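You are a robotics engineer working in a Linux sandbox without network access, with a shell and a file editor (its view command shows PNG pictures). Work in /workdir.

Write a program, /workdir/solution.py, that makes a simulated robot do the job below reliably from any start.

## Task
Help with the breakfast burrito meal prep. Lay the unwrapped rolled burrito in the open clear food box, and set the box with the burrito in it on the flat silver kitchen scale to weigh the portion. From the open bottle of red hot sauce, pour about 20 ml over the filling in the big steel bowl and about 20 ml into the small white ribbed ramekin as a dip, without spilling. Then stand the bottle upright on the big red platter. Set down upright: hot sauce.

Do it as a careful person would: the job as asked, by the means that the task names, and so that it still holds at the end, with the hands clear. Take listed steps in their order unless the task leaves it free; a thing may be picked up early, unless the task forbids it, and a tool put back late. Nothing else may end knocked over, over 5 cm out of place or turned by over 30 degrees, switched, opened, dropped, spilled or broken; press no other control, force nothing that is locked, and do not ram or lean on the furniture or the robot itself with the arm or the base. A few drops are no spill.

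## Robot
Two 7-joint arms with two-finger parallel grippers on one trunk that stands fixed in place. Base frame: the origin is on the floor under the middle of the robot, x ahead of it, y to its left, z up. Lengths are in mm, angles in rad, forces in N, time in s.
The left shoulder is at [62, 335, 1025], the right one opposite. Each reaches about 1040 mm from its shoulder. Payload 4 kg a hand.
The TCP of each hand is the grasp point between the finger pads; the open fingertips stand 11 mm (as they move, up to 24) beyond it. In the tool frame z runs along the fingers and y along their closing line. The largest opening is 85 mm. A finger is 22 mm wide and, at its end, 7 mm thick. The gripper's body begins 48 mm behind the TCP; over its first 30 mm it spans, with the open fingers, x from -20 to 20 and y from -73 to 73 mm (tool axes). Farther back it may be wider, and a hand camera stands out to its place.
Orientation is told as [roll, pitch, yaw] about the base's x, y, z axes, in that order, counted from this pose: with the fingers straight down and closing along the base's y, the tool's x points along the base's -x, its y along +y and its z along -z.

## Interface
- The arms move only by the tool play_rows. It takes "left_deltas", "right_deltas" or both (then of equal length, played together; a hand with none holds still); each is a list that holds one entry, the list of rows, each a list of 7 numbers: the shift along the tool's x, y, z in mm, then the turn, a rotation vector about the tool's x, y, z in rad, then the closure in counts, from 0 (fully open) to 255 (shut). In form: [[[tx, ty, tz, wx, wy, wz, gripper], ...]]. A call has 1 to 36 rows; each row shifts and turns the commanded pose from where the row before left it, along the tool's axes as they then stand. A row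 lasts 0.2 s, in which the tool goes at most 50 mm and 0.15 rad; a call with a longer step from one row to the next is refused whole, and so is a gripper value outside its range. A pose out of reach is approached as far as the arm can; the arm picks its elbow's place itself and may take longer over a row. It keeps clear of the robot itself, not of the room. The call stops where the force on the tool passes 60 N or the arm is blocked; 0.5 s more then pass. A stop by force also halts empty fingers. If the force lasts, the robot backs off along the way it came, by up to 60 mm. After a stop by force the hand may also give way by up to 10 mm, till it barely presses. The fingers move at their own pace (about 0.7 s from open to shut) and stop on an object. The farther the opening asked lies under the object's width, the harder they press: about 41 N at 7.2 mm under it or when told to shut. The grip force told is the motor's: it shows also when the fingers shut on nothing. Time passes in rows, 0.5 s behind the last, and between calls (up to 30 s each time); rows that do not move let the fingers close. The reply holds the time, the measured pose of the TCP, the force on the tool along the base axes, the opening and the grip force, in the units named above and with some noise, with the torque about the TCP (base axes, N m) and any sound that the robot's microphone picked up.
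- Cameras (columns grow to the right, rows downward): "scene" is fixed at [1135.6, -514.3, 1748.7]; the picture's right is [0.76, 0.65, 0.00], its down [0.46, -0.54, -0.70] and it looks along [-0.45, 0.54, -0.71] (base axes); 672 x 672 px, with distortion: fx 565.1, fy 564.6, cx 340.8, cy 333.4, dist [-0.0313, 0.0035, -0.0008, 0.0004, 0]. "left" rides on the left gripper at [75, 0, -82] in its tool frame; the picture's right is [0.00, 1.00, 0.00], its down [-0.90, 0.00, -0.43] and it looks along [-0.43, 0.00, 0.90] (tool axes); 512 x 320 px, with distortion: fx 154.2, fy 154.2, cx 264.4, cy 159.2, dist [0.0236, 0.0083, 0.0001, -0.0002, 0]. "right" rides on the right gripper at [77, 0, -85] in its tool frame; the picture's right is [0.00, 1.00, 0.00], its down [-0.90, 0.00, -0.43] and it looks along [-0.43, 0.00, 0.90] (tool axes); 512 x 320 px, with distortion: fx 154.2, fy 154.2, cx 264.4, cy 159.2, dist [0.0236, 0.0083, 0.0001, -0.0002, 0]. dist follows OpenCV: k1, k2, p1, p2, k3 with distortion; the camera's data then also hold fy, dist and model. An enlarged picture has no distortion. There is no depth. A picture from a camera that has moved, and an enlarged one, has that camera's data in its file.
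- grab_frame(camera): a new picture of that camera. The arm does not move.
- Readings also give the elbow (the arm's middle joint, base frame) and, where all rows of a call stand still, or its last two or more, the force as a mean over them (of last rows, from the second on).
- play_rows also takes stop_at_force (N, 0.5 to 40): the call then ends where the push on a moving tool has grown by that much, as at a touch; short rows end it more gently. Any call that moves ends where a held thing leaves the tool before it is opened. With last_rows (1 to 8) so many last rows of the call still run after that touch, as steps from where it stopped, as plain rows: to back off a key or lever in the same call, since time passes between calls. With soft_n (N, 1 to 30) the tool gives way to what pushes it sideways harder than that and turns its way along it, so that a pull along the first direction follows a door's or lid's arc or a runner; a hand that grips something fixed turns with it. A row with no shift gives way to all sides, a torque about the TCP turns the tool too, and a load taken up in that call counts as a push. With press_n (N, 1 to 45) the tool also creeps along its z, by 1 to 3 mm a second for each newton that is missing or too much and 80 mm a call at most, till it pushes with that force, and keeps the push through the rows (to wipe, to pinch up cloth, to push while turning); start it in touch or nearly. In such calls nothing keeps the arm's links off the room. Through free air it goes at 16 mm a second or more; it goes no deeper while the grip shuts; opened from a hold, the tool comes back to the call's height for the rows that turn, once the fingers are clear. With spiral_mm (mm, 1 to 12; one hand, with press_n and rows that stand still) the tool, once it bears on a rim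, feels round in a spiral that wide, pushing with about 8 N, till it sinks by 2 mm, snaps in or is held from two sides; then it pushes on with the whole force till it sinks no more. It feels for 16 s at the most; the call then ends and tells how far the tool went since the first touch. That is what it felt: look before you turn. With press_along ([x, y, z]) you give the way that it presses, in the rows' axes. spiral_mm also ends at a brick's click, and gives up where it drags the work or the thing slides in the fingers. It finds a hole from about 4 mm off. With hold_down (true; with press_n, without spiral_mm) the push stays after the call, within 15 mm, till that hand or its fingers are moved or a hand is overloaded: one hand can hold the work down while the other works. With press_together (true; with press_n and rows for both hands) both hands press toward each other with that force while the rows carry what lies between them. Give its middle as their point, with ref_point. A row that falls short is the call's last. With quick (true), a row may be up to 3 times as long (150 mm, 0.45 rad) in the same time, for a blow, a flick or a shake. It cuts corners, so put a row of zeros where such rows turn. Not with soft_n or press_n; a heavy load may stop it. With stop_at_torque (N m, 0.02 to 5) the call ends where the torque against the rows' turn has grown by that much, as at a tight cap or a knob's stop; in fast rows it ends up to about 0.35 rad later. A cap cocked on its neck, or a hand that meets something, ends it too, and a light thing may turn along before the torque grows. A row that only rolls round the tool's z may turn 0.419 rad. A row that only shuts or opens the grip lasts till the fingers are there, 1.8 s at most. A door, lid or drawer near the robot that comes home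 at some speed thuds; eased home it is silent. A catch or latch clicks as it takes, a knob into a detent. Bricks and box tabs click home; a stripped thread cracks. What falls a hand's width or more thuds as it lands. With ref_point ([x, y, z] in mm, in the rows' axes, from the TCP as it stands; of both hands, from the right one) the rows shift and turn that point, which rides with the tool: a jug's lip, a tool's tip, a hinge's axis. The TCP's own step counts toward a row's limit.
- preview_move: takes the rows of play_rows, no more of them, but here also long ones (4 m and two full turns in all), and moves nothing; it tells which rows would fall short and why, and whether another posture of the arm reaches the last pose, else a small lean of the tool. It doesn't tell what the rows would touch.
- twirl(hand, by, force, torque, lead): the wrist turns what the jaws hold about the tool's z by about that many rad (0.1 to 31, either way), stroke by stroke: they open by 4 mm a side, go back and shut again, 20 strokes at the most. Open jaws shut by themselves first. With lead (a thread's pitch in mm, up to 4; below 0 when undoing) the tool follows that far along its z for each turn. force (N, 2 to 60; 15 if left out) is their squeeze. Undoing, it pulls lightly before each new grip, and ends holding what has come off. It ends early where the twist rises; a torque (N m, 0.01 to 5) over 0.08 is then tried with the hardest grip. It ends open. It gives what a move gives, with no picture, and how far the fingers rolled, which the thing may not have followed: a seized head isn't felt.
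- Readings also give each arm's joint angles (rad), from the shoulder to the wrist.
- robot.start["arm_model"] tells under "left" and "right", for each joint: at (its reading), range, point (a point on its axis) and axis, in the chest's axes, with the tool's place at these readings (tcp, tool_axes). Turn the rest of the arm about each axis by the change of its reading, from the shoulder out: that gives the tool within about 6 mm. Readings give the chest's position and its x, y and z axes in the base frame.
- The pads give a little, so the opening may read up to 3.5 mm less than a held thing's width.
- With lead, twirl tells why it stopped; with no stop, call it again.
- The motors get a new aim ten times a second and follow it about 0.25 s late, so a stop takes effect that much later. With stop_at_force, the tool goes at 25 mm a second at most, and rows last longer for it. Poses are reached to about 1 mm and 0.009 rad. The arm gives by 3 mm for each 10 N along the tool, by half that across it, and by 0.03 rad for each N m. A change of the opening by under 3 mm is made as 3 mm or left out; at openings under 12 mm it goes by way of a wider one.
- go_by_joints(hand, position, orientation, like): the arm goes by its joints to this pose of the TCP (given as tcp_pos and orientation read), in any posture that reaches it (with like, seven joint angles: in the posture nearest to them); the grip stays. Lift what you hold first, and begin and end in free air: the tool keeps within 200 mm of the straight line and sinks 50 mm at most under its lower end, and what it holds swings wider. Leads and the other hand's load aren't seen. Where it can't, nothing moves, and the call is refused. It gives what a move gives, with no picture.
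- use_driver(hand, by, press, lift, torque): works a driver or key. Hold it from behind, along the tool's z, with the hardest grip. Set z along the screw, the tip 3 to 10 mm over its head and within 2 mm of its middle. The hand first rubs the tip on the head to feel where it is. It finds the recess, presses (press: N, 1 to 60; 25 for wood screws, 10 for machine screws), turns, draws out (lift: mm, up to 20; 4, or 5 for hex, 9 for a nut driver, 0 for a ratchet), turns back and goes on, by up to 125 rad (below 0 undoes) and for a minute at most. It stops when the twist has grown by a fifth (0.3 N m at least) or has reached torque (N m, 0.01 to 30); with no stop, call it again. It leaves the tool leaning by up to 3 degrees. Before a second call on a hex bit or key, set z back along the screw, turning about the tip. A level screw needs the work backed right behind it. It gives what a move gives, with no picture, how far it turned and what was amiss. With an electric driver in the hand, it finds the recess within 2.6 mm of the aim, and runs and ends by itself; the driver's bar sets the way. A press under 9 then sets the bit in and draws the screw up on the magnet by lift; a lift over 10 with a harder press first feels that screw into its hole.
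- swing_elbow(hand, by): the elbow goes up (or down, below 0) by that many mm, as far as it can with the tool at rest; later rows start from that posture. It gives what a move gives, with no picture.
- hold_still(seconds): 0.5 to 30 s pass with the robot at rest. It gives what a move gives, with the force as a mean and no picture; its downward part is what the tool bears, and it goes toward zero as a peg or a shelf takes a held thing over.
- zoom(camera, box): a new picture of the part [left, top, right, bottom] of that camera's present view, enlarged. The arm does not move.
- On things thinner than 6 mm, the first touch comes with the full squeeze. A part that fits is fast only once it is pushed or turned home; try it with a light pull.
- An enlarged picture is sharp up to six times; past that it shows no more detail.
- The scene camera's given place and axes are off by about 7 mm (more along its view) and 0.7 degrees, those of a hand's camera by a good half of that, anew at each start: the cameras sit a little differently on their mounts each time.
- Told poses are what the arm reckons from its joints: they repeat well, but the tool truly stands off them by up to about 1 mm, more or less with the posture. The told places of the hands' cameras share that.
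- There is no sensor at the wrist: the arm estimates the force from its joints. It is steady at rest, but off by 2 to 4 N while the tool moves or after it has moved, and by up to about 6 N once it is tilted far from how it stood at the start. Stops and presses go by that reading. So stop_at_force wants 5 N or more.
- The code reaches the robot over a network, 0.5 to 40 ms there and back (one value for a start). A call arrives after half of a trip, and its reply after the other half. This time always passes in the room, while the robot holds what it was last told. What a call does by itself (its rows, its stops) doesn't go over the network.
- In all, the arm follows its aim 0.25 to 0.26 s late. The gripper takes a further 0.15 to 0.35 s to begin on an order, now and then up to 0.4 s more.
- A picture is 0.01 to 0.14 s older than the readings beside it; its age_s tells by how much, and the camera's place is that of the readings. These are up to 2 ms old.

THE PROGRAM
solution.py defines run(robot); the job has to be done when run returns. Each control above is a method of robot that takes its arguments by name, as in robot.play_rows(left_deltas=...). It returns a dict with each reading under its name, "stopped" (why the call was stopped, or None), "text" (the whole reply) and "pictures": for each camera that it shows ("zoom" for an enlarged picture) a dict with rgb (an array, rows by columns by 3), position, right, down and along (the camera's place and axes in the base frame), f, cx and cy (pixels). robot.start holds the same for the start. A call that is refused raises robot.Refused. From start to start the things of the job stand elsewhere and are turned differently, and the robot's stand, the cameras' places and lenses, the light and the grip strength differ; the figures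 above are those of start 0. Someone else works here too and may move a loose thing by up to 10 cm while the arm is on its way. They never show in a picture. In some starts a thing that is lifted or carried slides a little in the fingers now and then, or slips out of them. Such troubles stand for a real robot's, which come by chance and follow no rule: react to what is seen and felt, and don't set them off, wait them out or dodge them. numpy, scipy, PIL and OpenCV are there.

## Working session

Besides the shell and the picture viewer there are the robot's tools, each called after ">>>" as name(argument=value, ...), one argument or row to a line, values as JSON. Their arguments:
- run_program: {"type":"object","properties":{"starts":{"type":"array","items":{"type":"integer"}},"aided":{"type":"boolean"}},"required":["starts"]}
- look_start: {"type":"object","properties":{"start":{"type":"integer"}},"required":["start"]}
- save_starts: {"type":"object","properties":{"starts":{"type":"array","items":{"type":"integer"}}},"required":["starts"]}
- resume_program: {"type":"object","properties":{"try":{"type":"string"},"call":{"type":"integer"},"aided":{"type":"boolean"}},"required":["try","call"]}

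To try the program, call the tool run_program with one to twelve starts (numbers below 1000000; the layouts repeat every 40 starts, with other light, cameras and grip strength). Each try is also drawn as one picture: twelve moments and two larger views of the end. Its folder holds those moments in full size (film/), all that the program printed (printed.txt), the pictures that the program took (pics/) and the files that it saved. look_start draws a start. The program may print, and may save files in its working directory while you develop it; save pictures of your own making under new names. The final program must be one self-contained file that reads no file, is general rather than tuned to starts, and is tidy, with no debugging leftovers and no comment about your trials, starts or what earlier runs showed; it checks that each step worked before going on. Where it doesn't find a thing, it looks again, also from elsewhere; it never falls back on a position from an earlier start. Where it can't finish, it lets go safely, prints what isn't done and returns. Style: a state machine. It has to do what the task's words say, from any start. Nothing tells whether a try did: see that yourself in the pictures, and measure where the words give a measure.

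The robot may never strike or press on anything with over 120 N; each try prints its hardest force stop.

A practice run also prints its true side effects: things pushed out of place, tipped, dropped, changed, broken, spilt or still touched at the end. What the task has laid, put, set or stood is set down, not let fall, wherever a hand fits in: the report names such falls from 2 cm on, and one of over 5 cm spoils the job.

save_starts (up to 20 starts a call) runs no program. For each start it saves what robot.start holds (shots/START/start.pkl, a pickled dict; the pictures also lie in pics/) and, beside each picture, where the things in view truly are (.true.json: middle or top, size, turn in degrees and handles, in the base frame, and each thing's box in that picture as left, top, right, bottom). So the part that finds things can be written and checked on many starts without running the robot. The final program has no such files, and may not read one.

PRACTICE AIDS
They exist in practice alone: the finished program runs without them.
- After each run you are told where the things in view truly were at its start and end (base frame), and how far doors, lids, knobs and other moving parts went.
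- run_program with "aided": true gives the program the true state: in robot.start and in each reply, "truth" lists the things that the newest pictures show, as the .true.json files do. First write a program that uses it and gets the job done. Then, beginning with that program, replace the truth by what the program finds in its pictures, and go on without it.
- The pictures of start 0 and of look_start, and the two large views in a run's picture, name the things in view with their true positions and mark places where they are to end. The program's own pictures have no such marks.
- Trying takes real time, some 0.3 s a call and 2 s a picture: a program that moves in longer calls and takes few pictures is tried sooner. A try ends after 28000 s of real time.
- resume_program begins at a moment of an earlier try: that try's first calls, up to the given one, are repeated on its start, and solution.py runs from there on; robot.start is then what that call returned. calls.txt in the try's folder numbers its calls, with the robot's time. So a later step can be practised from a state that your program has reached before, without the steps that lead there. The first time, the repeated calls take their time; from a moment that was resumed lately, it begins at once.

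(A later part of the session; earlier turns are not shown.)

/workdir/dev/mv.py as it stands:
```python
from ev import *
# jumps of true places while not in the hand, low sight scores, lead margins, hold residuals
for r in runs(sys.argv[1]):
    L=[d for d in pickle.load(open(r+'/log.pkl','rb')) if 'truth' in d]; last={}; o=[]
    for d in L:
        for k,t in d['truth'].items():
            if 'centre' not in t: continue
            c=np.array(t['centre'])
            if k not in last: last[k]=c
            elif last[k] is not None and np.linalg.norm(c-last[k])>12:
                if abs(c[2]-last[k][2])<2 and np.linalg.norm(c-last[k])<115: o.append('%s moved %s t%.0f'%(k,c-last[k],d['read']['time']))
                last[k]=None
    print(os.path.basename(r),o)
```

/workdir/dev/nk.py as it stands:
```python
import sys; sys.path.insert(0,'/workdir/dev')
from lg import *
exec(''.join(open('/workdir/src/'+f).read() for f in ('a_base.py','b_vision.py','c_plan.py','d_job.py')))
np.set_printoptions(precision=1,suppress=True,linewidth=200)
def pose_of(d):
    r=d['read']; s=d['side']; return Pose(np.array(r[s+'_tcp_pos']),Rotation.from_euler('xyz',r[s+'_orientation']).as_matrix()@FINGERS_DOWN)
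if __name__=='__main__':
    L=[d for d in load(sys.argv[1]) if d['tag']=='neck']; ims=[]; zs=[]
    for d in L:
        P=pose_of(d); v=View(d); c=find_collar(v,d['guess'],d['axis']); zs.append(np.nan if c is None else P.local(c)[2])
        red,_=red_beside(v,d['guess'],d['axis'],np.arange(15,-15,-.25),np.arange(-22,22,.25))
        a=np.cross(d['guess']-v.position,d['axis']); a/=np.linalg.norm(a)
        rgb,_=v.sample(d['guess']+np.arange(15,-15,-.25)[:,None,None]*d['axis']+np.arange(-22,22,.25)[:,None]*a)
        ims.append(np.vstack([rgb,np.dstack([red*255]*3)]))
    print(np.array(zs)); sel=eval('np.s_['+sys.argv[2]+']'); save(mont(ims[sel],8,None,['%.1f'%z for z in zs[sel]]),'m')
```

```bash
cd /workdir; sed -n 1,300p src/d_job.py
```

```text
# --------------------------------------------------------------------- the job

class State(Enum):
    SURVEY = auto()
    CHOOSE = auto()
    TAKE_BOX = auto()
    STAGE_BOX = auto()
    TAKE_BURRITO = auto()
    LAY_BURRITO = auto()
    WEIGH_BOX = auto()
    TAKE_BOTTLE = auto()
    POUR = auto()
    STAND_BOTTLE = auto()
    INSPECT = auto()
    RECOVER = auto()
    FINISH = auto()


GOALS = {
    "boxed": "lay the burrito in the box",
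    "weighed": "set the box on the scale",
    "bowl": "pour sauce over the filling",
    "ramekin": "pour sauce into the ramekin",
    "stood": "stand the bottle on the platter",
}
MOST_TROUBLES, MOST_VISITS = 12, 8
FREE_AIR = COUNTER + 290
VESSEL_PLAY = {"bowl": 30, "ramekin": 12}      # how far each may be from where the pour is aimed
OVERVIEWS = [[(-110, -280), (-110, 280)], [(60, -200), (60, 200), (-200, 0)]]   # ahead and left of the platter


class Job:
    def __init__(self, robot):
        self.link = Link(robot)
        self.arms = [Arm(self.link, side) for side in SIDES]
        self.mounts = {arm: (self.link.picture(arm.side), arm.pose) for arm in self.arms}
        self.mount_errors = {arm: mount_error(View(picture), pose) for arm, (picture, pose) in self.mounts.items()}
        self.arm = self.arms[0]         # the one that works
        self.resting = set()
        self.layout = Layout()
        self.leads = {}                 # for each thing, other places where it may be
        self.load = None
        self.reached = set()            # goals, and "staged" once the box stands by the burrito
        self.to_keep = {}               # for each vessel, the ml to stay in the bottle after its portion
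        self.unclear = []               # azimuths from which the sauce could not be made out

    def run(self):
        state, visits = State.SURVEY, Counter()
        while state is not State.FINISH:
            visits[state] += 1
            if state not in (State.CHOOSE, State.RECOVER) and visits[state] > MOST_VISITS:
                break
            try:
                state = getattr(self, state.name.lower())()
            except Trouble as trouble:
                print(f"{state.name}: {trouble}")
                state = State.RECOVER if visits[State.RECOVER] < MOST_TROUBLES else State.FINISH
        self.finish()

    # ---- moving

    def use(self, arm):
        """Work with this arm, the other being out of its way."""
        for other in self.arms:
            if other is not arm and other not in self.resting:
                self.travel(rest_pose(other), other)
                self.resting.add(other)
        self.resting.discard(arm)
        self.arm = arm

    def nearer_arm(self, point):
        return min(self.arms, key=lambda arm: flat_distance(arm.shoulder, point) - 350 * (arm is self.arm))

    def best_arm(self, plan, what):
        """The arm and the option that a plan rates best, the working arm being preferred."""
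        return cheapest(((cost + 1.5 * (arm is not self.arm), (arm, option))
                         for arm in self.arms for cost, option in plan(arm)), what)

    def travel(self, goal, arm=None):
        """Take the empty hand to a pose, over whatever stands between."""
        arm = arm or self.arm
        way = route(arm, goal, hand_balls(FULL_OPENING), self.layout.posts(floor=COUNTER + 70), 30)
        now, then = np.array(arm.reading("joint angles")), arm.joints(goal)
        plain = now[5] * then[5] > 0 and abs(now[6] - then[6]) < 2.8 and not arm.wound_up()
        if plain and arm.can_follow(way):
            with suppress(FellShort):
                arm.glide(*way)
                if not arm.wound_up():
                    return
        start, end = (arm.within_reach(Pose(at_height(pose.p, max(pose.p[2], FREE_AIR)), pose.R))
                      for pose in (arm.aim, goal))
        if start.p[2] > arm.aim.p[2] + 5:
            with suppress(FellShort):
                arm.glide(start)
        try:
            arm.swing(end)
        except Trouble:
            arm.swing(rest_pose(arm))
            arm.swing(end)
        if np.linalg.norm(end.p - goal.p) > 1:
            arm.glide(goal)

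    def carry(self, goal):
        """Take the load to a pose, low over whatever stands between."""
        balls = self.load.balls(self.arm.reading("width"))
        self.arm.glide(*route(self.arm, goal, balls, self.layout.posts(floor=COUNTER + 12), 14), step=25, turn=0.08)
        self.check_hold()

    def holding(self):
        width, force = self.arm.reading("width"), self.arm.reading("gripper_force")
        least, most = {"box": (3, 16), "burrito": (24, 50), "bottle": (15, 49)}[self.load.name]
        return least < width < most and force > 1.5

    def check_hold(self):
        if not self.holding():
            raise Trouble(f"the {self.load.name} is not in the fingers")

    def lift(self, name, height):
        """Raise the thing that the fingers have closed on."""
        self.load = Load(name, self.arm.aim, self.layout.pop(name))
        self.check_hold()
        self.arm.glide(self.arm.aim.moved(UP * height), step=8)
        self.check_hold()

    def lower(self, place, slack=14.0):
        """Bring the load down on a place, till it is felt to stand; it may hang lower than thought by the slack."""
        pose = self.load.pose_for(place)
        self.arm.glide(pose.moved(UP * slack), step=10)
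        if self.arm.feel(pose.moved(UP * -1.5), step=3) > slack + 2:
            raise Trouble(f"something is under the {self.load.name}")

    def release(self, place, opening, retreat):
        self.layout[self.load.name], self.load = place, None
        self.arm.grip(opening)
        self.arm.glide(*retreat(self.arm.aim), step=15)

    # ---- seeing

    def hand_view(self, points):
        """What the working hand's camera shows round the points."""
        arm, (picture, pose) = self.arm, self.mounts[self.arm]
        view = View(self.link.picture(arm.side, Camera(picture, (pose, arm.pose)).box_round(points)))
        view.position += arm.pose.R @ self.mount_errors[arm]
        view.hide_gripper(arm.pose, arm.reading("width"))
        if self.load and self.load.name == "burrito":
            ring = self.load.source.at(oblong(np.add(BURRITO_SIZE, 10), 15, 10)[0])
            view.hide(arm.pose.at(self.load.grasp.local(np.vstack([ring + UP * 10, ring + UP * BURRITO_HEIGHT]))))
        return view

    def survey_from(self, spots):
        """Look down from spots round the platter, and note where each thing seems to be."""
        views = [View(self.link.picture("scene"))]
        self.note_leads("platter", views + [View(picture) for picture, _ in self.mounts.values()])
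        platter = self.leads["platter"][0].p
        for spot in spots:
            point = Place(platter, bearing(platter)).at([*spot, 0])
            self.use(min(self.arms, key=lambda arm: flat_distance(arm.shoulder, point)))
            self.travel(overview_pose(self.arm, point))
            ahead = Place(point, self.arm.azimuth_of(point))
            views.append(self.hand_view(ahead.at([(x, y, 0) for x in (-100, 650) for y in (-330, 330)])))
        return views

    def note_leads(self, name, views):
        grid = Grid(np.array([600, 0, COUNTER]) if name == "platter" else self.layout["platter"].p, 160, 4.0)
        finds = [candidates(view, name, grid, lambda points: self.layout.is_free(name, points)) for view in views]
        self.leads[name] = [self.layout.settled(name, place) for place in ranked(finds)]

    def sight(self, name, guess=None, radius=120):
        """Look for the thing near where it should be, from where the hand is; tell if it is there."""
        place = guess or self.layout[name]
        reach = radius + max(abs(x) + size for x, size, _ in FOOTPRINTS[name][:3])
        top = max(height for _, _, height in FOOTPRINTS[name])
        view = self.hand_view(np.vstack([place.p + oblong((2 * reach,) * 2, reach, 60)[0] + UP * z for z in (0, top)]))
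        score, found = fit(view, name, place, radius)
        if self.layout.settled(name, found).p[2] != place.p[2]:
            score, found = fit(view, name, self.layout.settled(name, found), 20)
        if score < MODELS[name].enough:
            return False
        if name == "bowl":
            found = Place(found.p, guess.yaw if self.load else spoon_bearing(view, found))
        self.layout[name] = found
        return True

    def burrito_in_box(self):
        return self.sight("burrito", self.layout["box"], 30) and self.layout.boxed()

    def guesses(self, name):
        """Places at which to look for the thing, each with a side from which to look."""
        if name in self.layout:
            place = self.layout[name]
            yield from ((place, rad(swerve)) for swerve in (0, 45, -45))
        for spots in OVERVIEWS:
            self.note_leads(name, self.survey_from(spots))
            yield from ((place, 0) for place in self.leads[name][:3])

    def locate(self, name):
        """Find the thing from close by, with an empty hand."""
        for guess, swerve in self.guesses(name):
            self.use(self.nearer_arm(guess.p))
            self.arm.set_opening(FULL_OPENING)
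            self.travel(look_pose(self.arm, guess.p, swerve))
            if self.sight(name, guess):
                return
        raise Trouble(f"the {name} was not found")

    def stays(self, name, distance=15.0, turn=rad(8)):
        """Look at the thing again; tell if it is still about where it was seen."""
        before = self.layout[name]
        if not self.sight(name, before):
            raise Trouble(f"the {name} is no longer in sight")
        after, period = self.layout[name], MODELS[name].period
        if flat_distance(before.p, after.p) > distance or (period and abs(after.yaw - before.yaw) > turn):
            return False
        if self.load:       # it hides a part of the thing, so the earlier look was the better one
            self.layout[name] = before
        return True

    def approach(self, name, plan, opening, hover):
        """Bring a hand before the thing, following it if it is moved; give the pose that grips it."""
        for _ in range(4):
            before = self.layout[name]
            arm, grasp = self.best_arm(plan, f"grip the {name}")
            self.use(arm)
            arm.set_opening(opening)
            self.travel(hover(grasp))
            if self.stays(name):
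                return grasp.carrying(before, self.layout[name])
        raise Trouble(f"the {name} does not stay in its place")

    def close_in(self, name, grasp, early=5.0):
        """Go the last of the way to a grasp, stopping at a touch."""
        self.arm.glide(grasp.back(45), step=15)
        if self.arm.feel(grasp) > early:
            self.arm.glide(self.arm.aim.back(45), step=15)
            raise Trouble(f"the fingers met something on the way to the {name}")

    # ---- the states

    def survey(self):
        views = self.survey_from(OVERVIEWS[0])
        for name in NAMES:
            self.note_leads(name, views)
            self.layout[name] = self.leads[name][0]
        self.layout["bowl"] = Place(self.layout["bowl"].p, spoon_bearing(
            min(views, key=lambda view: np.linalg.norm(view.position - self.layout["bowl"].p)), self.layout["bowl"]))
        return State.CHOOSE

    def choose(self):
        if len(self.layout) < len(NAMES):
            return State.SURVEY
        if "boxed" not in self.reached:
            return State.TAKE_BURRITO if "staged" in self.reached else State.TAKE_BOX
        if "weighed" not in self.reached:
            return State.TAKE_BOX
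        if self.vessels() or "stood" not in self.reached:
            return State.TAKE_BOTTLE
        return State.INSPECT

    def vessels(self):
        return [vessel for vessel in ("bowl", "ramekin") if vessel not in self.reached]

    def take_box(self):
        loaded = "boxed" in self.reached
        for name in ("scale", "box") if loaded else ("burrito", "platter", "box"):
            self.locate(name)
        if loaded and not self.burrito_in_box():
            self.reached.discard("boxed")
            raise Trouble("the burrito is not in the box")
        pinch = self.approach("box", lambda arm: plan_box_pinch(arm, self.layout, loaded),
                              LOADED_OPENING if loaded else BOX_OPENING, lambda pose: pose.back(75).moved(UP * 15))
        self.close_in("box", pinch)
        self.arm.grip(0)
        self.lift("box", 25)
        return State.WEIGH_BOX if loaded else State.STAGE_BOX

    def set_box(self, place, opening):
        self.lower(place)
        self.release(place, opening, lambda pose: [pose.back(75).moved(UP * 15)])
        if not self.stays("box", 25, rad(15)):
            raise Trouble("the box is not where it was set down")

    def stage_box(self):
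        place = cheapest(plan_stage(self.arm, self.layout, self.load), "set the box by the burrito")
        self.carry(self.load.pose_for(place).moved(UP * 36))
        self.set_box(place, BOX_OPENING)
        self.reached.add("staged")
        return State.CHOOSE

    def take_burrito(self):
        for name in ("box", "burrito"):
            self.locate(name)
        if self.layout.boxed():
            self.reached.add("boxed")
            return State.CHOOSE
        grasp = self.approach("burrito", lambda arm: plan_burrito_grasp(arm, self.layout),
                              BURRITO_OPENING, lambda pose: pose.back(80))
        self.close_in("burrito", grasp, early=10)
        for width in (44.4, 38.0, 34.8, 31.6):
```

```bash
cd /workdir; sed -n 300,600p src/d_job.py; sed -n 66,90p src/b_vision.py
```

```text
        for width in (44.4, 38.0, 34.8, 31.6):
            self.arm.grip(width)
            if width < 40 and self.arm.reading("gripper_force") > 3:
                break
        self.lift("burrito", 30)
        return State.LAY_BURRITO

    def lay_burrito(self):
        for _ in range(4):
            box = self.layout["box"]
            pose = cheapest(((self.arm.strain(pose) + np.linalg.norm(turn_between(self.arm.aim.R, pose.R)), pose)
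                             for pose in laying_poses(self.load.grasp, box)), "reach into the box")
            self.carry(pose.moved(UP * 66 - 45 * heading(bearing(pose.R[:, 2]))))
            if self.stays("box", 9):
                break
        else:
            raise Trouble("the box does not stay in its place")
        self.arm.glide(pose.moved(UP * 66), pose.moved(UP * 53), step=15)
        if self.arm.feel(pose, force=6) > 10:
            self.arm.glide(pose.moved(UP * 66), step=10)
            raise Trouble("the burrito met something on its way into the box")
        self.layout["burrito"], self.load = box, None
        self.draw_out(pose)
        if not (self.sight("box") and self.burrito_in_box()):
            raise Trouble("the burrito is not seen in the box")
        self.reached.add("boxed")
        return State.CHOOSE

    def draw_out(self, pose):
        """Let the burrito go and leave the box, whose walls catch fingers that open too early."""
        for opening in (44.4, 43.2, 42.0):
            self.arm.grip(opening)
            for rise, width in ((28, 50), (42, 58)):
                self.arm.glide(pose.moved(UP * rise), step=10)
                self.arm.grip(width)
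            if self.arm.reading("width") > 54:
                self.arm.glide(pose.moved(UP * 110), step=15)
                return
            self.arm.glide(pose, step=10)
            self.arm.grip(38)
        self.arm.grip(41.2)
        raise Trouble("the fingers do not come free of the box")

    def weigh_box(self):
        self.layout.pop("burrito", None)
        for _ in range(4):
            place = cheapest(plan_weighing(self.arm, self.layout, self.load), "reach the scale")
            self.carry(self.load.pose_for(place).moved(UP * 30))
            if self.stays("scale"):
                break
        else:
            raise Trouble("the scale does not stay in its place")
        self.layout["burrito"] = place
        self.set_box(place, LOADED_OPENING)
        self.reached.add("weighed")
        return State.CHOOSE

    def take_bottle(self):
        for name in (*self.vessels()[::-1], "bottle"):
            self.locate(name)
        pours = {arm: [min((cost for cost, _ in plan_pour(arm, self.layout, vessel)), default=np.inf)
                       for vessel in self.vessels()] for arm in self.arms}

        def plan(arm):
            later = sum(pours[arm][:1]) + min(6, sum(pours[arm][1:]))
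            return ((cost + later, grasp) for cost, grasp in plan_bottle_grasp(arm, self.layout, self.layout["bottle"].p))

        grasp = self.approach("bottle", plan, FULL_OPENING, lambda pose: pose.back(75).moved(UP * 110))
        source = self.layout["bottle"]
        self.arm.glide(grasp.back(70), step=20)
        if not self.stays("bottle", 20):
            raise Trouble("the bottle is no longer before the fingers")
        self.layout["bottle"] = source
        self.close_in("bottle", grasp)
        self.arm.grip(0)
        self.reached.discard("stood")
        self.lift("bottle", 20)
        self.watch_bottle()
        return State.POUR if self.vessels() else State.STAND_BOTTLE

    def bottle_axis(self):
        return self.arm.pose.R @ (self.load.point(1) - self.load.point(0))

    def tilt(self):
        return np.degrees(np.arccos(self.bottle_axis()[2]))

    def watch_bottle(self):
        """See that the bottle still sits well in the fingers; tell how far short of the collar the sauce ends."""
        self.check_hold()
        pose, axis = self.arm.pose, self.bottle_axis()
        collar = pose.at(self.load.point(COLLAR_HEIGHT))
        corners = [collar + up * axis + aside * pose.R[:, 1] for up in (-66, 25) for aside in (-25, 25)]
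        neck = Neck(self.hand_view(np.array(corners)), collar, axis)
        if not neck.found:
            raise Trouble("the bottle's neck is not in sight")
        if abs(neck.slide) > 3:
            self.load = self.load.slid(neck.slide)
        if abs(self.load.grasp.p[2] - self.load.source.p[2] - BOTTLE_GRIP) > 8:
            raise Trouble("the bottle has slid in the fingers")
        return neck.sauce_gap()

    def reach_vessel(self, vessel):
        """Bring the bottle, half tipped, over the vessel; give the way to pour, or None if there is none."""
        for _ in range(4):
            balls, posts = self.load.balls(2 * BOTTLE_RADIUS), self.layout.posts(floor=COUNTER + 12)
            pours = [pour for _, pour in sorted(plan_pour(self.arm, self.layout, vessel, self.load), key=itemgetter(0))
                     if all(abs(pour.azimuth - azimuth) > rad(12) for azimuth in self.unclear)]
            for pour in pours[:40]:
                way = pour.way(self.arm, self.load, (0, 15, 30, 45, 60, 75, 90, 99))
                lead = route(self.arm, way[0], balls, posts, 14)
                if self.arm.can_follow(lead + way[1:]):
                    break
            else:
                return None
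            self.arm.glide(*lead, *way[1:4], step=25, turn=0.08)
            self.watch_bottle()
            if self.stays(vessel, VESSEL_PLAY[vessel]):
                return pour
            self.arm.glide(*way[2::-1], step=25, turn=0.08)
        raise Trouble(f"the {vessel} does not stay in its place")

    def tip(self, pour, *tilts):
        self.arm.glide(*pour.way(self.arm, self.load, tilts), step=25, turn=0.07)

    def gauge(self, pour, asked, steepest):
        """Tip the bottle on from a tilt till the sauce creeps into its neck; give the ml in it.

        Gives None if no red shows in the neck, or all at once, which is something behind the glass.
        """
        last_gap, last_tilt, step = np.inf, None, (steepest - asked) / 5
        while asked < steepest:
            self.tip(pour, asked)
            gap, tilt = self.watch_bottle(), self.tilt()
            if gap <= TONGUE_GAP:
                if last_gap > 39:
                    break
                tilt = np.interp(TONGUE_GAP, (max(gap, 12), last_gap), (tilt, last_tilt))
                return np.interp(tilt, TONGUE_TILT, TONGUE_ML)
            last_gap, last_tilt = gap, tilt
            step = min(max(step, 0.9), np.interp(gap, (31, 35, 39, 43, 48), (0.45, 0.7, 1.3, 2.2, 4)))
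            asked += step
        return None

    def content(self, pour):
        """The ml in the bottle, by the gauge and by what an earlier pour has left in it."""
        self.tip(pour, 60, 72)
        if not self.to_keep:
            return self.gauge(pour, 72, 96)
        left = min(self.to_keep.values())
        gauged = self.gauge(pour, tongue_tilt(left) - 1.6, tongue_tilt(left) + 1.6)
        return left if gauged is None or gauged > left + 7 else (left + gauged) / 2

    def hold_tilt(self, pour, asked, tilt):
        """Tip the bottle on to a measured tilt, the last of it in small steps; hold it till it has stopped running."""
        for _ in range(10):
            short = tilt - self.tilt()
            if short < 0.2:
                break
            asked += max(0.2, short - 0.5)
            self.tip(pour, asked)
        self.link.wait(9)

    def sauce_has_sunk(self, pour, brim):
        """Whether the sauce, once it has drained from the neck, stays out of it at the tilt that filled it before."""
        for _ in range(3):
            self.tip(pour, 70)
            self.link.wait(3)
            self.tip(pour, brim)
            if self.watch_bottle() > 30:
                return True
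        return False

    def sauce_in_ramekin(self):
        points = Grid(self.layout["ramekin"].p + UP * 10, 30, 1.0).points()
        rgb, seen = self.hand_view(points.reshape(-1, 3)).sample(points)
        return (red_map(rgb, 1.0) * seen).sum() > 0.3 * seen.sum()

    def pour(self):
        vessel = self.vessels()[0]
        pour = self.reach_vessel(vessel)
        if pour is None:
            return State.STAND_BOTTLE
        try:
            self.give_portion(pour, vessel)
        finally:
            if self.holding():
                self.tip(pour, *[tilt for tilt in (75, 60, 45, 30, 15) if tilt < self.tilt()], 0)
        return State.POUR if self.vessels() else State.STAND_BOTTLE

    def give_portion(self, pour, vessel):
        """Pour the vessel's portion, unless the sauce cannot be gauged or the vessel has been moved."""
        if vessel not in self.to_keep:
            content = self.content(pour)
            if content is None:
                self.unclear.append(pour.azimuth)
                return
            self.to_keep[vessel], self.unclear = content - PORTION, []
            self.tip(pour, 72, 60, 45)
            self.watch_bottle()
            if not self.stays(vessel, VESSEL_PLAY[vessel]):
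                return
        brim = tongue_tilt(self.to_keep[vessel] + PORTION)
        self.tip(pour, 60, 72, brim)
        self.hold_tilt(pour, brim, keeping_tilt(self.to_keep[vessel]))
        left = np.interp(self.tilt(), KEPT_TILT, KEPT_ML)
        if not (self.sauce_in_ramekin() if vessel == "ramekin" else self.sauce_has_sunk(pour, brim)):
            raise Trouble(f"no portion of sauce is seen to have run into the {vessel}")
        self.to_keep[vessel] = left
        self.reached.add(vessel)

    def stand_bottle(self):
        foot = at_height(self.layout["platter"].p, PLATTER_FLOOR)
        turn = bearing(self.arm.aim.R[:, 2])
        grasp = cheapest(((cost + 0.5 * wrap(bearing(pose.R[:, 2]) - turn) ** 2, pose)
                          for cost, pose in plan_bottle_grasp(self.arm, self.layout, foot)), "reach the platter")
        place = Place(foot, bearing(grasp.R[:, 2]) - bearing(self.load.grasp.R[:, 2]) + self.load.source.yaw)
        self.carry(self.load.pose_for(place).moved(UP * 40))
        self.watch_bottle()
        self.lower(place)
        self.release(Place(foot), FULL_OPENING, lambda pose: [pose.back(75), pose.back(75).moved(UP * 110)])
        if not self.stays("bottle", 40):
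            raise Trouble("the bottle does not stand where it was set down")
        self.reached.add("stood")
        return State.CHOOSE

    def inspect(self):
        """See that all is still as it was left."""
        for name in ("bottle", "platter", "scale", "box"):
            self.locate(name)
        facts = {"boxed": self.burrito_in_box(),
                 "weighed": flat_distance(self.layout["box"].p, self.layout["scale"].p) < 45,
                 "stood": flat_distance(self.layout["bottle"].p, self.layout["platter"].p) < 90}
        self.reached -= {goal for goal, holds in facts.items() if not holds}
        return State.FINISH if all(facts.values()) else State.CHOOSE

    def recover(self):
        """Get the hand empty and clear, so that the step can be begun again."""
        self.let_go()
        return State.CHOOSE

    def let_go(self):
        """Put the load back where it was taken from, or draw away from where it has slipped to."""
        if self.load is None:
            return
        name, place = self.load.name, self.load.source
        if self.holding():
            slack = {"box": 25, "burrito": 15, "bottle": 95}[name]
            self.carry(self.load.grasp.moved(UP * (slack + 10)))
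            self.lower(place, slack)
            opening = BURRITO_OPENING
        else:
            place = self.layout.settled(name, Place(self.arm.pose.at(self.load.point(0)), place.yaw))
            opening = BURRITO_SIZE[1]
        self.release(place, {"box": LOADED_OPENING, "burrito": opening, "bottle": FULL_OPENING}[name],
                     lambda pose: [pose.back(75)])
        if name == "box" and "burrito" not in self.layout:
            self.layout["burrito"] = place

    def finish(self):
        try:
            self.let_go()
            self.travel(rest_pose(self.arm))
        except Trouble as trouble:
            print(f"FINISH: {trouble}")
        left = [text for goal, text in GOALS.items() if goal not in self.reached]
        print("Not done: " + "; ".join(left) if left else "The job is done.")


def run(robot):
    Job(robot).run()
    return pale_map(rgb, grain) * ramp(yellowness - cv2.blur(yellowness, (int(120 / grain),) * 2), 0.005, 0.03)


class Camera:
    """A camera's place and lens."""

    def __init__(self, picture, shift=None):
        self.lens = picture
        self.size = np.array(np.shape(picture["rgb"])[1::-1])
        self.position = np.array(picture["position"], float)
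        self.axes = np.array([picture[key] for key in ("right", "down", "along")], float)
        if shift:
            before, after = shift
            self.position = after.at(before.local(self.position))
            self.axes = self.axes @ before.R @ after.R.T

    def project(self, points):
        """The pixels of the points; those out of view come to lie outside the picture."""
        x, y, depth = np.moveaxis((points - self.position) @ self.axes.T, -1, 0)
        x, y = (np.clip(value / np.maximum(depth, 1e-3), -8, 8) for value in (x, y))
        if self.lens.get("dist") is not None:
            k1, k2, p1, p2, k3 = self.lens["dist"]
            r2 = np.minimum(x * x + y * y, 4)
            gain = 1 + k1 * r2 + k2 * r2 ** 2 + k3 * r2 ** 3
            x, y = (x * gain + 2 * p1 * x * y + p2 * (r2 + 2 * x * x),
```

```bash
cd /workdir; cat dev/aid.py; cat dev/st.sh; cat dev/lg.py; cat dev/sub.py
```

```text
# ===== development harness: truth beside vision, logging =====
import pickle, time, builtins
LOGF=open('log.txt','w')
def print(*a):
    builtins.print(*a,file=LOGF,flush=True); t=str(a[0])
    if not t.startswith('   ') and ' real ' not in t : builtins.print(*[str(x)[:150] for x in a])
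MOST_TROUBLES=4
np.set_printoptions(precision=1,suppress=True,linewidth=170)
TN={'platter':'red platter','bowl':'steel mixing bowl','scale':'kitchen scale','ramekin':'ramekin','box':'food box','burrito':'rolled burrito','bottle':'hot sauce bottle'}
LOG=[]; TRUTH={}; JOB=[None]
def absorb(r):
    for t in r.get('truth') or []:
        TRUTH[t['name']+('_top' if 'top' in t else '')]=t
def true_place(n):
    k=TN[n]; a=rad(TRUTH['steel mixing bowl']['yaw']-180)
    if n=='platter':
        t=TRUTH['red platter_top']; return Place(at_height(np.array(t['top'])+20*heading(rad(t['yaw']-90)),910.))
    if n=='scale':
        t=TRUTH['kitchen scale pan_top']; y=rad(t['yaw']+90); return Place(at_height(np.array(t['top'])-18*heading(y),910.),y)
    t=TRUTH[k]
    if n=='burrito':
        c=np.array(t['corners']); e=[c[1]-c[0]+c[2]-c[3],c[2]-c[1]+c[3]-c[0]]; e=max(e,key=np.linalg.norm)
        return Place(at_height(t['centre'],t['centre'][2]-18),bearing(e))
    return Place(at_height(t['centre'],t['foot_top_z'][0]),{'bowl':a+rad(-158),'box':rad(t['yaw'])}.get(n,0.))
def keep(pic,tag,**k):
    j=JOB[0]; d=dict(pic)
    if tag!='survey': d['position']=np.array(d['position'])+j.arm.pose.R@j.mount_errors[j.arm]
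    d['corr']=1; d.update(tag=tag,truth=dict(TRUTH),read={a:b for a,b in j.link.readings.items() if a not in('pictures','text','arm_model','truth')},side=j.arm.side,load=j.load and j.load.name,**k); LOG.append(d)
_act=Link.act
def act(self,control,**a):
    s=_act(self,control,**a); absorb(self.readings); r=self.readings
    if s or 'sound' in r['text'] or 'heard' in r['text']:
        h=JOB[0].arm; print('   stop t%.1f'%r['time'],(s or '')[:400],[l for l in r['text'].split('\n') if 'sound' in l or 'heard' in l],'off aim',h.pose.p-h.aim.p,'F',h.reading('contact_force'),'w',h.reading('width'))
    if control=='go_by_joints': print('   joints t%.1f'%r['time'],a['hand'],np.array(a['position']))
    return s
Link.act=act
LAST=[None]
def picture(self,camera,box=None):
    r=self.robot.grab_frame(camera=camera) if box is None else self.robot.zoom(camera=camera,box=[int(e) for e in box])
    absorb(r); LAST[0]=r['pictures'][camera if box is None else 'zoom']; return LAST[0]
Link.picture=picture
def err(n,pl):
    t=true_place(n); per=MODELS[n].period or (2*np.pi if n=='bowl' else 0)
    return pl.p-t.p,(np.degrees(wrap(pl.yaw-t.yaw,per)) if per else 0)
USE_TRUTH=False
_fit=fit; FIT=[None]
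def fit(*a):
    FIT[0]=_fit(*a); return FIT[0]
_sight=Job.sight
def sight(self,name,guess=None,radius=120):
    g=guess or self.layout[name]; ok=_sight(self,name,guess,radius); keep(LAST[0],'sight',name=name,guess=(g.p,g.yaw))
    sc,pl=FIT[0]
    if not TRUTH: print('   sight t%.1f %s %s score %.2f'%(self.link.readings['time'],name,ok,sc),pl.p,'%.1f'%np.degrees(pl.yaw)); return ok
    if ok: pl=self.layout[name]
    e,y=err(name,pl); print('   sight t%.1f %s %s score %.2f err'%(self.link.readings['time'],name,ok,sc),e,'%.1f'%y)
    if USE_TRUTH:
        t=self.layout.settled(name,true_place(name)); per=MODELS[name].period
        self.layout[name]=Place(t.p,g.yaw+wrap(t.yaw-g.yaw,np.pi) if per else t.yaw); return True
    return ok
Job.sight=sight
_nl=Job.note_leads
def note_leads(self,name,views):
    if name=='bowl':
        for v in views: keep({**v.lens,'position':v.position,'seen':v.seen.astype(np.uint8)},'survey')
    if USE_TRUTH: self.leads[name]=[self.layout.settled(name,true_place(name))]; return
    CAND.clear(); _nl(self,name,views); b,o=(sum(s for s,p in CAND if flat_distance(p.p,l.p)<45) for l in self.leads[name][:2])
    print('   lead',name,'%.2f/%.2f'%(b,o),*(err(name,self.leads[name][0]) if TRUTH else [self.leads[name][0].p]))
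CAND=[]; _cand=candidates
def candidates(*a):
    f=_cand(*a); CAND.extend(f); return f
Job.note_leads=note_leads
_Neck=Neck
def Neck(view,collar,axis):
    n=_Neck(view,collar,axis); j=JOB[0]; keep(LAST[0],'neck',guess=collar,axis=axis); p=j.arm.pose; t=TRUTH.get('hot sauce bottle')
    print('   neck t%.1f tilt %.2f'%(j.link.readings['time'],j.tilt()),n.found,'slide %.1f gap %.1f'%(n.slide,n.sauce_gap()),'w',j.arm.reading('width'),('true %s tilt %s'%(p.local(np.array(t['centre'])+axis*74.5),t['tilt']) if t else ''))
    return n
def wrap_state(nm):
    f=getattr(Job,nm)
    def g(self):
        print('%s t%.1f real %.0f'%(nm.upper(),self.link.readings['time'],time.time()-T0),self.arm.side,np.round(self.arm.reading('joint angles'),2).tolist()); return f(self)
    setattr(Job,nm,g)
for s_ in State:
    if s_ is not State.CHOOSE: wrap_state(s_.name.lower())
T0=time.time()
def run(robot):
    absorb(robot.start); JOB[0]=j=Job(robot)
    try: j.run()
    finally: pickle.dump(LOG,open('log.pkl','wb'))


_gauge=Job.gauge
def gauge(self,pour,*a):
    g=_gauge(self,pour,*a); print('GAUGE',self.vessels()[0],g and round(g,1),'aside %.0f'%np.degrees(pour.aside),self.arm.side); return g
Job.gauge=gauge
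_ht=Job.hold_tilt
def hold_tilt(self,pour,asked,tilt):
    _ht(self,pour,asked,tilt); print('   held %.2f for %.2f keep %.1f'%(self.tilt(),tilt,min(self.to_keep.values())),pour.spot-self.layout[self.vessels()[0]].p); keep(self.link.picture(self.arm.side),'held')
Job.hold_tilt=hold_tilt
_sr=Job.sauce_in_ramekin
def sauce_in_ramekin(self):
    r=_sr(self); keep(LAST[0],'puddle',place=self.layout['ramekin'].p); print('   puddle',r); return r
Job.sauce_in_ramekin=sauce_in_ramekin
#!/bin/bash
# summary of scores in runs matching $1
cd /workdir/runs
for n in platter bowl scale ramekin burrito bottle box; do echo "$n low: $(grep -h "sight.* $n " $1*/log.txt | awk '{print $6 ($4=="False"?"F":"")}' | sort -n | head -8 | tr '\n' ' ') | lead ratio: $(grep -h "lead $n" $1*/log.txt | awk '{split($3,a,"/"); printf "%.1f\n", a[1]/(a[2]+0.005)}' | sort -n | head -4 | tr '\n' ' ')"; done
echo held: $(grep -h "held " $1*/log.txt | grep for | awk '{printf "%.2f ", $2-$4}')
import pickle,sys,numpy as np,cv2
sys.path.insert(0,'/workdir/dev')
from PIL import Image
def load(run): 
    import glob
    return pickle.load(open(sorted(glob.glob(f'/workdir/runs/{run}*'),key=len)[0]+'/log.pkl','rb'))
def mont(ims,cols,W=None,labels=None):
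    out=[]
    for i,a in enumerate(ims):
        a=np.clip(np.asarray(a),0,255).astype(np.uint8)
        if a.ndim==2: a=np.dstack([a]*3)
        if W: a=cv2.resize(a,(W,int(W*a.shape[0]/a.shape[1])),interpolation=cv2.INTER_AREA)
        a=np.ascontiguousarray(a)
        if labels: cv2.putText(a,str(labels[i]),(3,14),0,0.45,(0,0,0),3); cv2.putText(a,str(labels[i]),(3,14),0,0.45,(255,255,0),1)
        out.append(a)
    h=max(a.shape[0] for a in out); w=max(a.shape[1] for a in out)
    M=np.zeros((h*((len(out)+cols-1)//cols),w*cols,3),np.uint8)
    for i,a in enumerate(out): M[i//cols*h:i//cols*h+a.shape[0],i%cols*w:i%cols*w+a.shape[1]]=a
    return M
def save(M,name): Image.fromarray(M).save('/workdir/tmp/'+name+'.png')
if __name__=='__main__':
    L=load(sys.argv[1]); tag=sys.argv[2]; sel=eval('np.s_['+sys.argv[3]+']'); cols=int(sys.argv[4]); W=int(sys.argv[5])
    L=[d for d in L if d['tag']==tag or d.get('name')==tag]
    L=L[sel] if isinstance(sel,slice) else [L[i] for i in sel]
    save(mont([d['rgb'] for d in L],cols,W,['%s t%.0f'%(d.get('name',''),d['read']['time']) for d in L]),'m')
def sub(f,a,b):
    s=open(f).read(); assert s.count(a)==1,(f,a,s.count(a)); open(f,'w').write(s.replace(a,b))
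def between(f,a,b,new):
    s=open(f).read(); assert s.count(a)==1,(f,a,s.count(a)); i=s.index(a); k=s.index(b,i+1); open(f,'w').write(s[:i]+new+s[k:])
V,P,J,B,H=['/workdir/'+x for x in ('src/b_vision.py','src/c_plan.py','src/d_job.py','src/a_base.py','dev/aid.py')]
```

```bash
cd /workdir/dev; python lg.py 023_start6 box 0:2 2 700; ./st.sh 023; python mv.py 023 2>&1 | tail -20
```

```text
platter low: 0.91 0.91 0.91 0.92 0.92 0.93 0.93 0.93  | lead ratio: 1.5 1.5 1.5 1.6 
bowl low: 0.48 0.48 0.52 0.54 0.54 0.58 0.58 0.58  | lead ratio: 2.6 3.5 3.5 3.9 
scale low: 0.56 0.57 0.57 0.58 0.59 0.59 0.60 0.60  | lead ratio: 4.0 5.4 5.9 5.9 
ramekin low: 0.88 0.88 0.89 0.89 0.89 0.89 0.90 0.90  | lead ratio: 1.6 3.5 3.9 4.6 
burrito low: 0.66 0.66 0.68 0.69 0.69 0.70 0.70 0.71  | lead ratio: 1.9 2.4 2.6 3.1 
bottle low: 0.09 0.10 0.11 0.11 0.11 0.11 0.12 0.13  | lead ratio: 2.3 3.8 4.2 4.3 
box low: 0.34F 0.35F 0.35F 0.36F 0.36F 0.45 0.45 0.46  | lead ratio: 2.2 2.5 2.6 2.6 
held: -0.08 0.03 0.02 -0.11 0.26 0.17 0.10 -0.18 0.17 0.22 0.11 -0.02 -0.11 0.07 -0.11 0.09 0.17 0.02 0.07 0.05 0.06 0.14
023_start23 []
023_start30 []
023_start31 []
023_start32 []
023_start33 []
023_start34 ['food box moved [86. 41.  0.] t83']
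023_start35 []
023_start36 []
023_start37 []
023_start38 []
023_start39 []
023_start6 []
```

View /workdir/tmp/m.png

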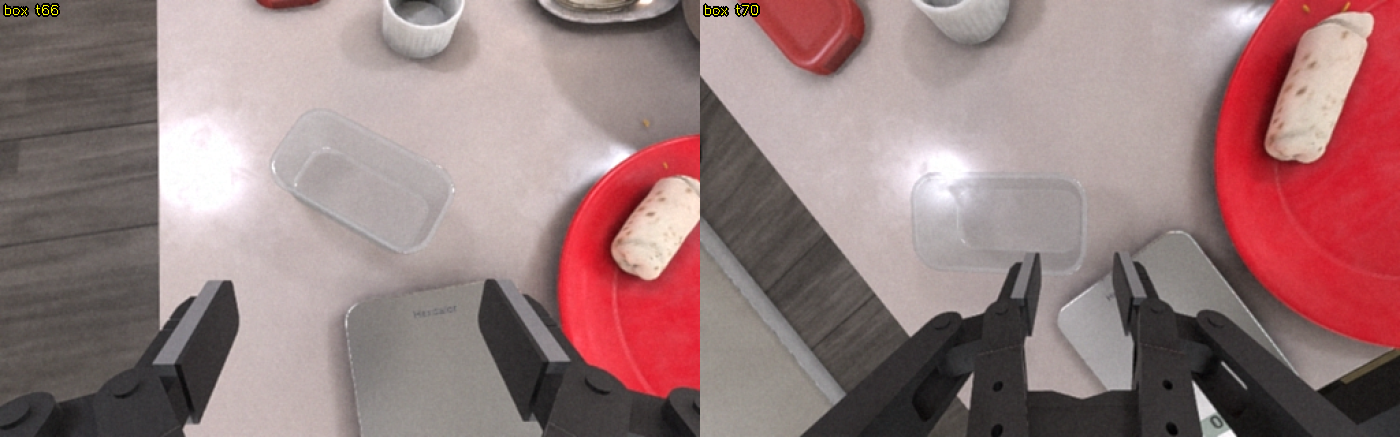

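```bash
cd /workdir/dev; sed -n 10,40p ../runs/023_start34/log.txt; cat mv.py; cat ../runs/023_start34/calls.txt | sed -n 20,50p | cut -c1-200
```

```text
   lead bottle 0.17/0.07 [ 6. 10.  0.] 0
   lead box 1.00/0.27 [-1. -1.  0.] 2.0000000000000027
TAKE_BOX t27.0 real 370 left [-0.54, -0.13, -0.42, 1.3, -0.11, 1.43, 0.1]
   sight t60.2 burrito True score 0.82 err [-3.  3.  0.] 1.6
   sight t62.7 platter True score 0.93 err [0. 0. 0.] 0.0
   sight t66.2 box True score 0.60 err [ 0. -2.  0.] 2.0
   sight t69.2 box True score 0.56 err [ 1. -1.  0.] 2.0
TAKE_BOX: the box is not in the fingers
RECOVER t76.0 real 437 left [-0.24, 0.86, -0.34, 0.95, 0.42, 0.85, -0.08]
TAKE_BOX t79.1 real 441 left [-0.25, 0.72, -0.35, 1.02, 0.39, 0.92, -0.08]
   sight t82.7 burrito True score 0.82 err [-4.  4.  0.] 1.6
   sight t85.2 platter True score 0.93 err [0. 0. 0.] 0.0
   sight t88.9 box True score 0.56 err [0.1 0.7 0. ] 0.0
   sight t92.4 box True score 0.54 err [ 1.1 -1.3  0. ] 1.0
STAGE_BOX t100.7 real 493 left [-0.26, 0.93, -0.24, 0.93, 0.3, 0.46, 0.03]
   sight t114.3 box True score 0.92 err [-1.  -0.1  0. ] 0.0
TAKE_BURRITO t114.3 real 522 left [1.26, 0.2, 0.7, 2.1, 0.49, 0.06, -0.53]
   sight t117.0 box True score 0.76 err [ 0.  -0.1  0. ] 0.0
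   sight t119.6 burrito True score 0.80 err [-4.  4.  0.] 1.6
   sight t123.2 burrito True score 0.86 err [-2.  3.  0.] 1.6
LAY_BURRITO t132.7 real 570 left [0.44, 0.81, 0.55, 0.97, -0.65, 1.25, 0.96]
   sight t135.5 box True score 0.59 err [ 0.  -3.1  0. ] 4.0
   sight t149.3 box True score 0.79 err [3.  3.9 0. ] 0.0
   sight t149.3 burrito True score 0.73 err [-5.   0.9 -1. ] -0.2
TAKE_BOX t149.3 real 617 left [0.88, 0.52, 0.74, 1.22, -0.46, 1.22, 0.35]
   sight t154.4 scale True score 0.89 err [-1.  2.  0.] 1.0
   sight t158.9 box True score 0.78 err [3.  3.9 0. ] 1.0
   sight t158.9 burrito True score 0.66 err [-7.  -0.1 -1. ] -1.2
   sight t163.1 box True score 0.89 err [ 3.  -1.1  0. ] 1.0
WEIGH_BOX t171.6 real 657 left [0.69, 0.66, 0.7, 1.21, -0.63, 1.28, 0.51]
   sight t175.3 scale True score 0.59 err [1. 1. 0.] -1.0
from ev import *
# jumps of true places while not in the hand, low sight scores, lead margins, hold residuals
for r in runs(sys.argv[1]):
    L=[d for d in pickle.load(open(r+'/log.pkl','rb')) if 'truth' in d]; last={}; o=[]
    for d in L:
        for k,t in d['truth'].items():
            if 'centre' not in t: continue
            c=np.array(t['centre'])
            if k not in last: last[k]=c
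            elif last[k] is not None and np.linalg.norm(c-last[k])>12:
                if abs(c[2]-last[k][2])<2 and np.linalg.norm(c-last[k])<115: o.append('%s moved %s t%.0f'%(k,c-last[k],d['read']['time']))
                last[k]=None
    print(os.path.basename(r),o)
20 63.0 s preview_move
21 66.2 s play_rows
22 66.2 s zoom
23 67.0 s preview_move
24 69.2 s play_rows
25 69.2 s zoom
26 71.7 s play_rows
27 74.6 s play_rows
28 76.0 s play_rows
29 77.1 s play_rows
30 79.1 s play_rows
31 79.2 s preview_move
32 82.7 s play_rows
33 82.7 s zoom
34 83.5 s preview_move
35 85.2 s play_rows
36 85.2 s zoom
37 85.6 s preview_move
38 88.9 s play_rows
39 88.9 s zoom
40 89.9 s preview_move
41 92.4 s play_rows
42 92.4 s zoom
43 94.8 s play_rows
44 97.7 s play_rows
45 99.0 s play_rows
46 100.7 s play_rows
47 107.2 s play_rows
48 108.7 s play_rows
49 110.9 s play_rows
50 112.2 s play_rows
```

```bash
cd /workdir/dev; sed -n 10,70p ../runs/023_start33/log.txt | cut -c1-220; cat sg.py; cat ev.py
```

```text
   lead bottle 0.21/0.01 [-11. -13.   0.] 0
   lead box 0.86/0.32 [7. 4. 0.] 0.0
TAKE_BOX t23.8 real 438 right [-0.44, 0.28, -1.19, 1.04, 0.42, 1.48, -0.26]
   sight t57.6 burrito True score 0.68 err [ 2. -5.  0.] 0.9
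   sight t60.4 platter True score 0.91 err [4.9 1.9 0. ] 0.0
   sight t66.6 box True score 0.52 err [6. 1. 0.] 0.0
   sight t70.9 box True score 0.53 err [5. 4. 0.] 0.0
STAGE_BOX t79.4 real 505 right [-0.35, 1.2, -1.19, 0.76, 0.85, 0.77, 0.41]
   sight t93.3 box True score 0.82 err [ 4.1 -2.   0. ] 0.0
TAKE_BURRITO t93.3 real 534 right [0.11, 0.0, -0.59, 2.29, 1.09, 0.96, -1.87]
   sight t96.6 box True score 0.86 err [5.1 0.  0. ] 0.0
   sight t99.4 burrito True score 0.72 err [3. 3. 0.] 1.9
   joints t118.6 right [ 289.4 -657.7 1230. ]
TAKE_BURRITO: a move was refused: it found no way there; nothing moved
RECOVER t118.6 real 575 right [-0.87, -0.09, 0.08, 1.45, 0.01, 1.35, -0.01]
TAKE_BURRITO t118.6 real 575 right [-0.87, -0.09, 0.08, 1.45, 0.01, 1.35, -0.01]
   sight t121.8 box True score 0.86 err [5.1 1.  0. ] 0.0
   sight t124.7 burrito True score 0.71 err [4. 3. 0.] 1.9
   sight t130.6 burrito True score 0.87 err [2. 7. 0.] 1.9
LAY_BURRITO t141.8 real 625 right [-0.46, 0.6, -0.08, 1.3, -0.26, 1.34, 1.94]
   sight t144.3 box True score 0.60 err [0.1 6.  0. ] -3.0
   sight t158.1 box True score 0.74 err [5.1 0.  0. ] 1.0
   sight t158.1 burrito True score 0.76 err [ 4.1  6.  -1. ] 1.0
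TAKE_BOX t158.1 real 672 right [-0.53, 0.2, -0.06, 1.6, -0.3, 1.38, 1.72]
   sight t163.3 scale True score 0.88 err [0.7 3.3 0. ] 1.0
   sight t167.9 box True score 0.73 err [ 6.1 -2.   0. ] 0.0
   sight t167.9 burrito True score 0.71 err [ 5.1 11.  -1. ] -3.0
   joints t182.2 right [ 405.6 -391.8 1200. ]
   sight t184.0 box True score 0.70 err [ 1.1 -3.   0. ] 0.0
WEIGH_BOX t192.5 real 732 right [-0.06, 0.12, -0.03, 1.91, 0.27, 1.09, -2.06]
   sight t196.8 scale True score 0.59 err [ 0.7 -0.7  0. ] 1.0
   sight t206.4 box True score 0.52 err [ 7.9 -0.5  0. ] 1.0
TAKE_BOTTLE t206.4 real 764 right [0.11, 0.43, -0.24, 1.26, 0.23, 1.27, -1.14]
   sight t211.7 ramekin True score 0.90 err [0. 2. 0.] 0.0
   sight t214.9 bowl True score 0.82 err [6. 1. 0.] 3.0
   sight t217.8 bottle True score 0.10 err [ 4. -1.  0.] 0.0
   joints t232.0 right [ 198.6 -710.6 1200. ]
   sight t233.5 bottle True score 0.11 err [5. 3. 0.] 0.0
   sight t236.1 bottle True score 0.09 err [14.  3.  0.] 0.0
   neck t244.6 tilt 0.27 True slide 1.0 gap 52.2 w 43.9 true [ 81.8   0.5 -28.3] tilt 0
POUR t244.6 real 870 right [-1.82, 0.61, -0.02, 2.06, -1.26, 1.42, 2.67]
   neck t252.2 tilt 45.13 True slide 1.5 gap 55.8 w 43.9 true [ 81.5   0.5 -27.3] tilt 45
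   sight t252.2 bowl True score 0.48 err [ 5. -2.  0.] 3.0
   neck t255.8 tilt 71.72 True slide 1.2 gap 53.2 w 43.9 true [ 81.   -0.  -27.3] tilt 72
   neck t257.0 tilt 76.10 True slide 1.5 gap 48.8 w 43.9 true [ 81.9   0.3 -27.2] tilt 76
   neck t258.2 tilt 79.96 True slide 1.5 gap 40.0 w 43.9 true [ 81.   -0.1 -26.9] tilt 80
   neck t259.0 tilt 81.44 True slide 1.0 gap 40.2 w 43.9 true [ 81.2   0.4 -27.2] tilt 82
   neck t259.8 tilt 83.22 True slide 1.5 gap 41.0 w 43.9 true [ 81.5   0.1 -27.3] tilt 83
   neck t260.5 tilt 84.44 True slide 1.2 gap 39.0 w 43.9 true [ 81.2  -0.1 -26.9] tilt 85
   neck t261.3 tilt 85.74 True slide 1.2 gap 35.2 w 43.9 true [ 81.7  -0.1 -26.6] tilt 86
   neck t262.1 tilt 86.28 True slide 1.2 gap 32.8 w 43.9 true [ 81.9   0.3 -26.8] tilt 87
   neck t262.9 tilt 86.94 True slide 1.0 gap 31.0 w 43.9 true [ 81.5  -0.2 -27. ] tilt 87
   neck t263.7 tilt 87.40 True slide 1.0 gap 26.5 w 43.9 true [ 81.4   0.5 -26.6] tilt 88
   neck t264.4 tilt 88.04 True slide 1.5 gap 21.2 w 43.9 true [ 81.2  -0.  -26.6] tilt 88
   neck t265.2 tilt 88.52 True slide 1.5 gap 10.0 w 43.9 true [ 81.5  -0.3 -27.4] tilt 89
GAUGE bowl 65.9 aside 75 right
   neck t268.4 tilt 44.96 True slide 1.8 gap 13.2 w 43.9 true [ 82.1   0.8 -27.4] tilt 45
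   sight t268.4 bowl True score 0.48 err [ 4. -2.  0.] 3.0
   held 92.23 for 92.06 keep 45.9 [-68.  -31.7 170. ]
   neck t291.9 tilt 87.89 True slide 1.2 gap 41.5 w 43.9 true [ 81.2  -0.3 -27.5] tilt 88
POUR t297.3 real 1501 right [-0.29, 0.68, 1.44, 2.01, -2.18, 1.24, 1.92]
from ev import *
E={}
for d in entries(sys.argv[1]):
    if d['tag']!='sight' or d['name'] not in sys.argv[2].split(',') or d['load']=='burrito': continue
    n=d['name']; t=truth(d,n); g=Place(at_height(t.p+[20,-15,0],d['guess'][0][2]),t.yaw+.3); v=view_of(d)
    if n=='bottle': g=Place(at_height(g.p,t.p[2]))
    sc,pl=fit(v,n,g,120); E.setdefault(n,[]).append('%.2f:%d'%(sc,flat_distance(pl.p,t.p)))
for n,A in E.items(): print(n,' '.join(sorted(A)))
from nk import *
import common,glob,os,time
import cal
TN={'platter':'red platter','bowl':'steel mixing bowl','scale':'kitchen scale','ramekin':'ramekin','box':'food box','burrito':'rolled burrito','bottle':'hot sauce bottle'}
src=open('/workdir/dev/aid.py').read(); exec(src[src.index('def true_place'):src.index('def keep')])
def truth(d,n):
    global TRUTH
    TRUTH=d['truth']; return true_place('burrito' if n=='portion' else n)
def runs(pat): return sorted(r for p in pat.split(',') for r in glob.glob('/workdir/runs/%s*'%p) if os.path.exists(r+'/log.pkl'))
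def entries(pat):
    for r in runs(pat):
        s=int(r.split('start')[1]); L=pickle.load(open(r+'/log.pkl','rb')); sh={}
        if s<40 and r<'/workdir/runs/016':
            st,_=common.load(s); sh={h:cal.mount_error(View(st['pictures'][h]),pose_of({'read':st,'side':h}))[0] for h in SIDES}
        for d in L:
            d['start']=s; d['run']=os.path.basename(r)
            if d['tag']!='survey' and sh: d['position0']=d['position']; d['position']=np.array(d['position'])+pose_of(d).R@sh[d['side']]
            yield d
def view_of(d):
    v=View(d); v.hide_gripper(pose_of(d),d['read'][d['side']+'_width']); return v
if __name__=='__main__':
    E={}
    for d in entries(sys.argv[1]):
        if d['tag']!='sight' or d['name'] not in sys.argv[2].split(',') or d['load']: continue
        n=d['name']; t=truth(d,n); g=Place(at_height(t.p,d['guess'][0][2]),t.yaw); P=pose_of(d); o=[]
        for pos in ('position0','position'):
            sc,pl=fit(view_of({**d,'position':d[pos]}),n,g,25); e=pl.p-g.p; a=bearing(P.R[:,2]); o+=[*(e@about(UP,a))[:2]]
        if sc>.5: E.setdefault(n,[]).append(o+[sc])
    for n,A in E.items(): A=np.array(A); print(n,len(A),'mean',A.mean(0),'sd',A.std(0),'max',np.abs(A).max(0))
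```

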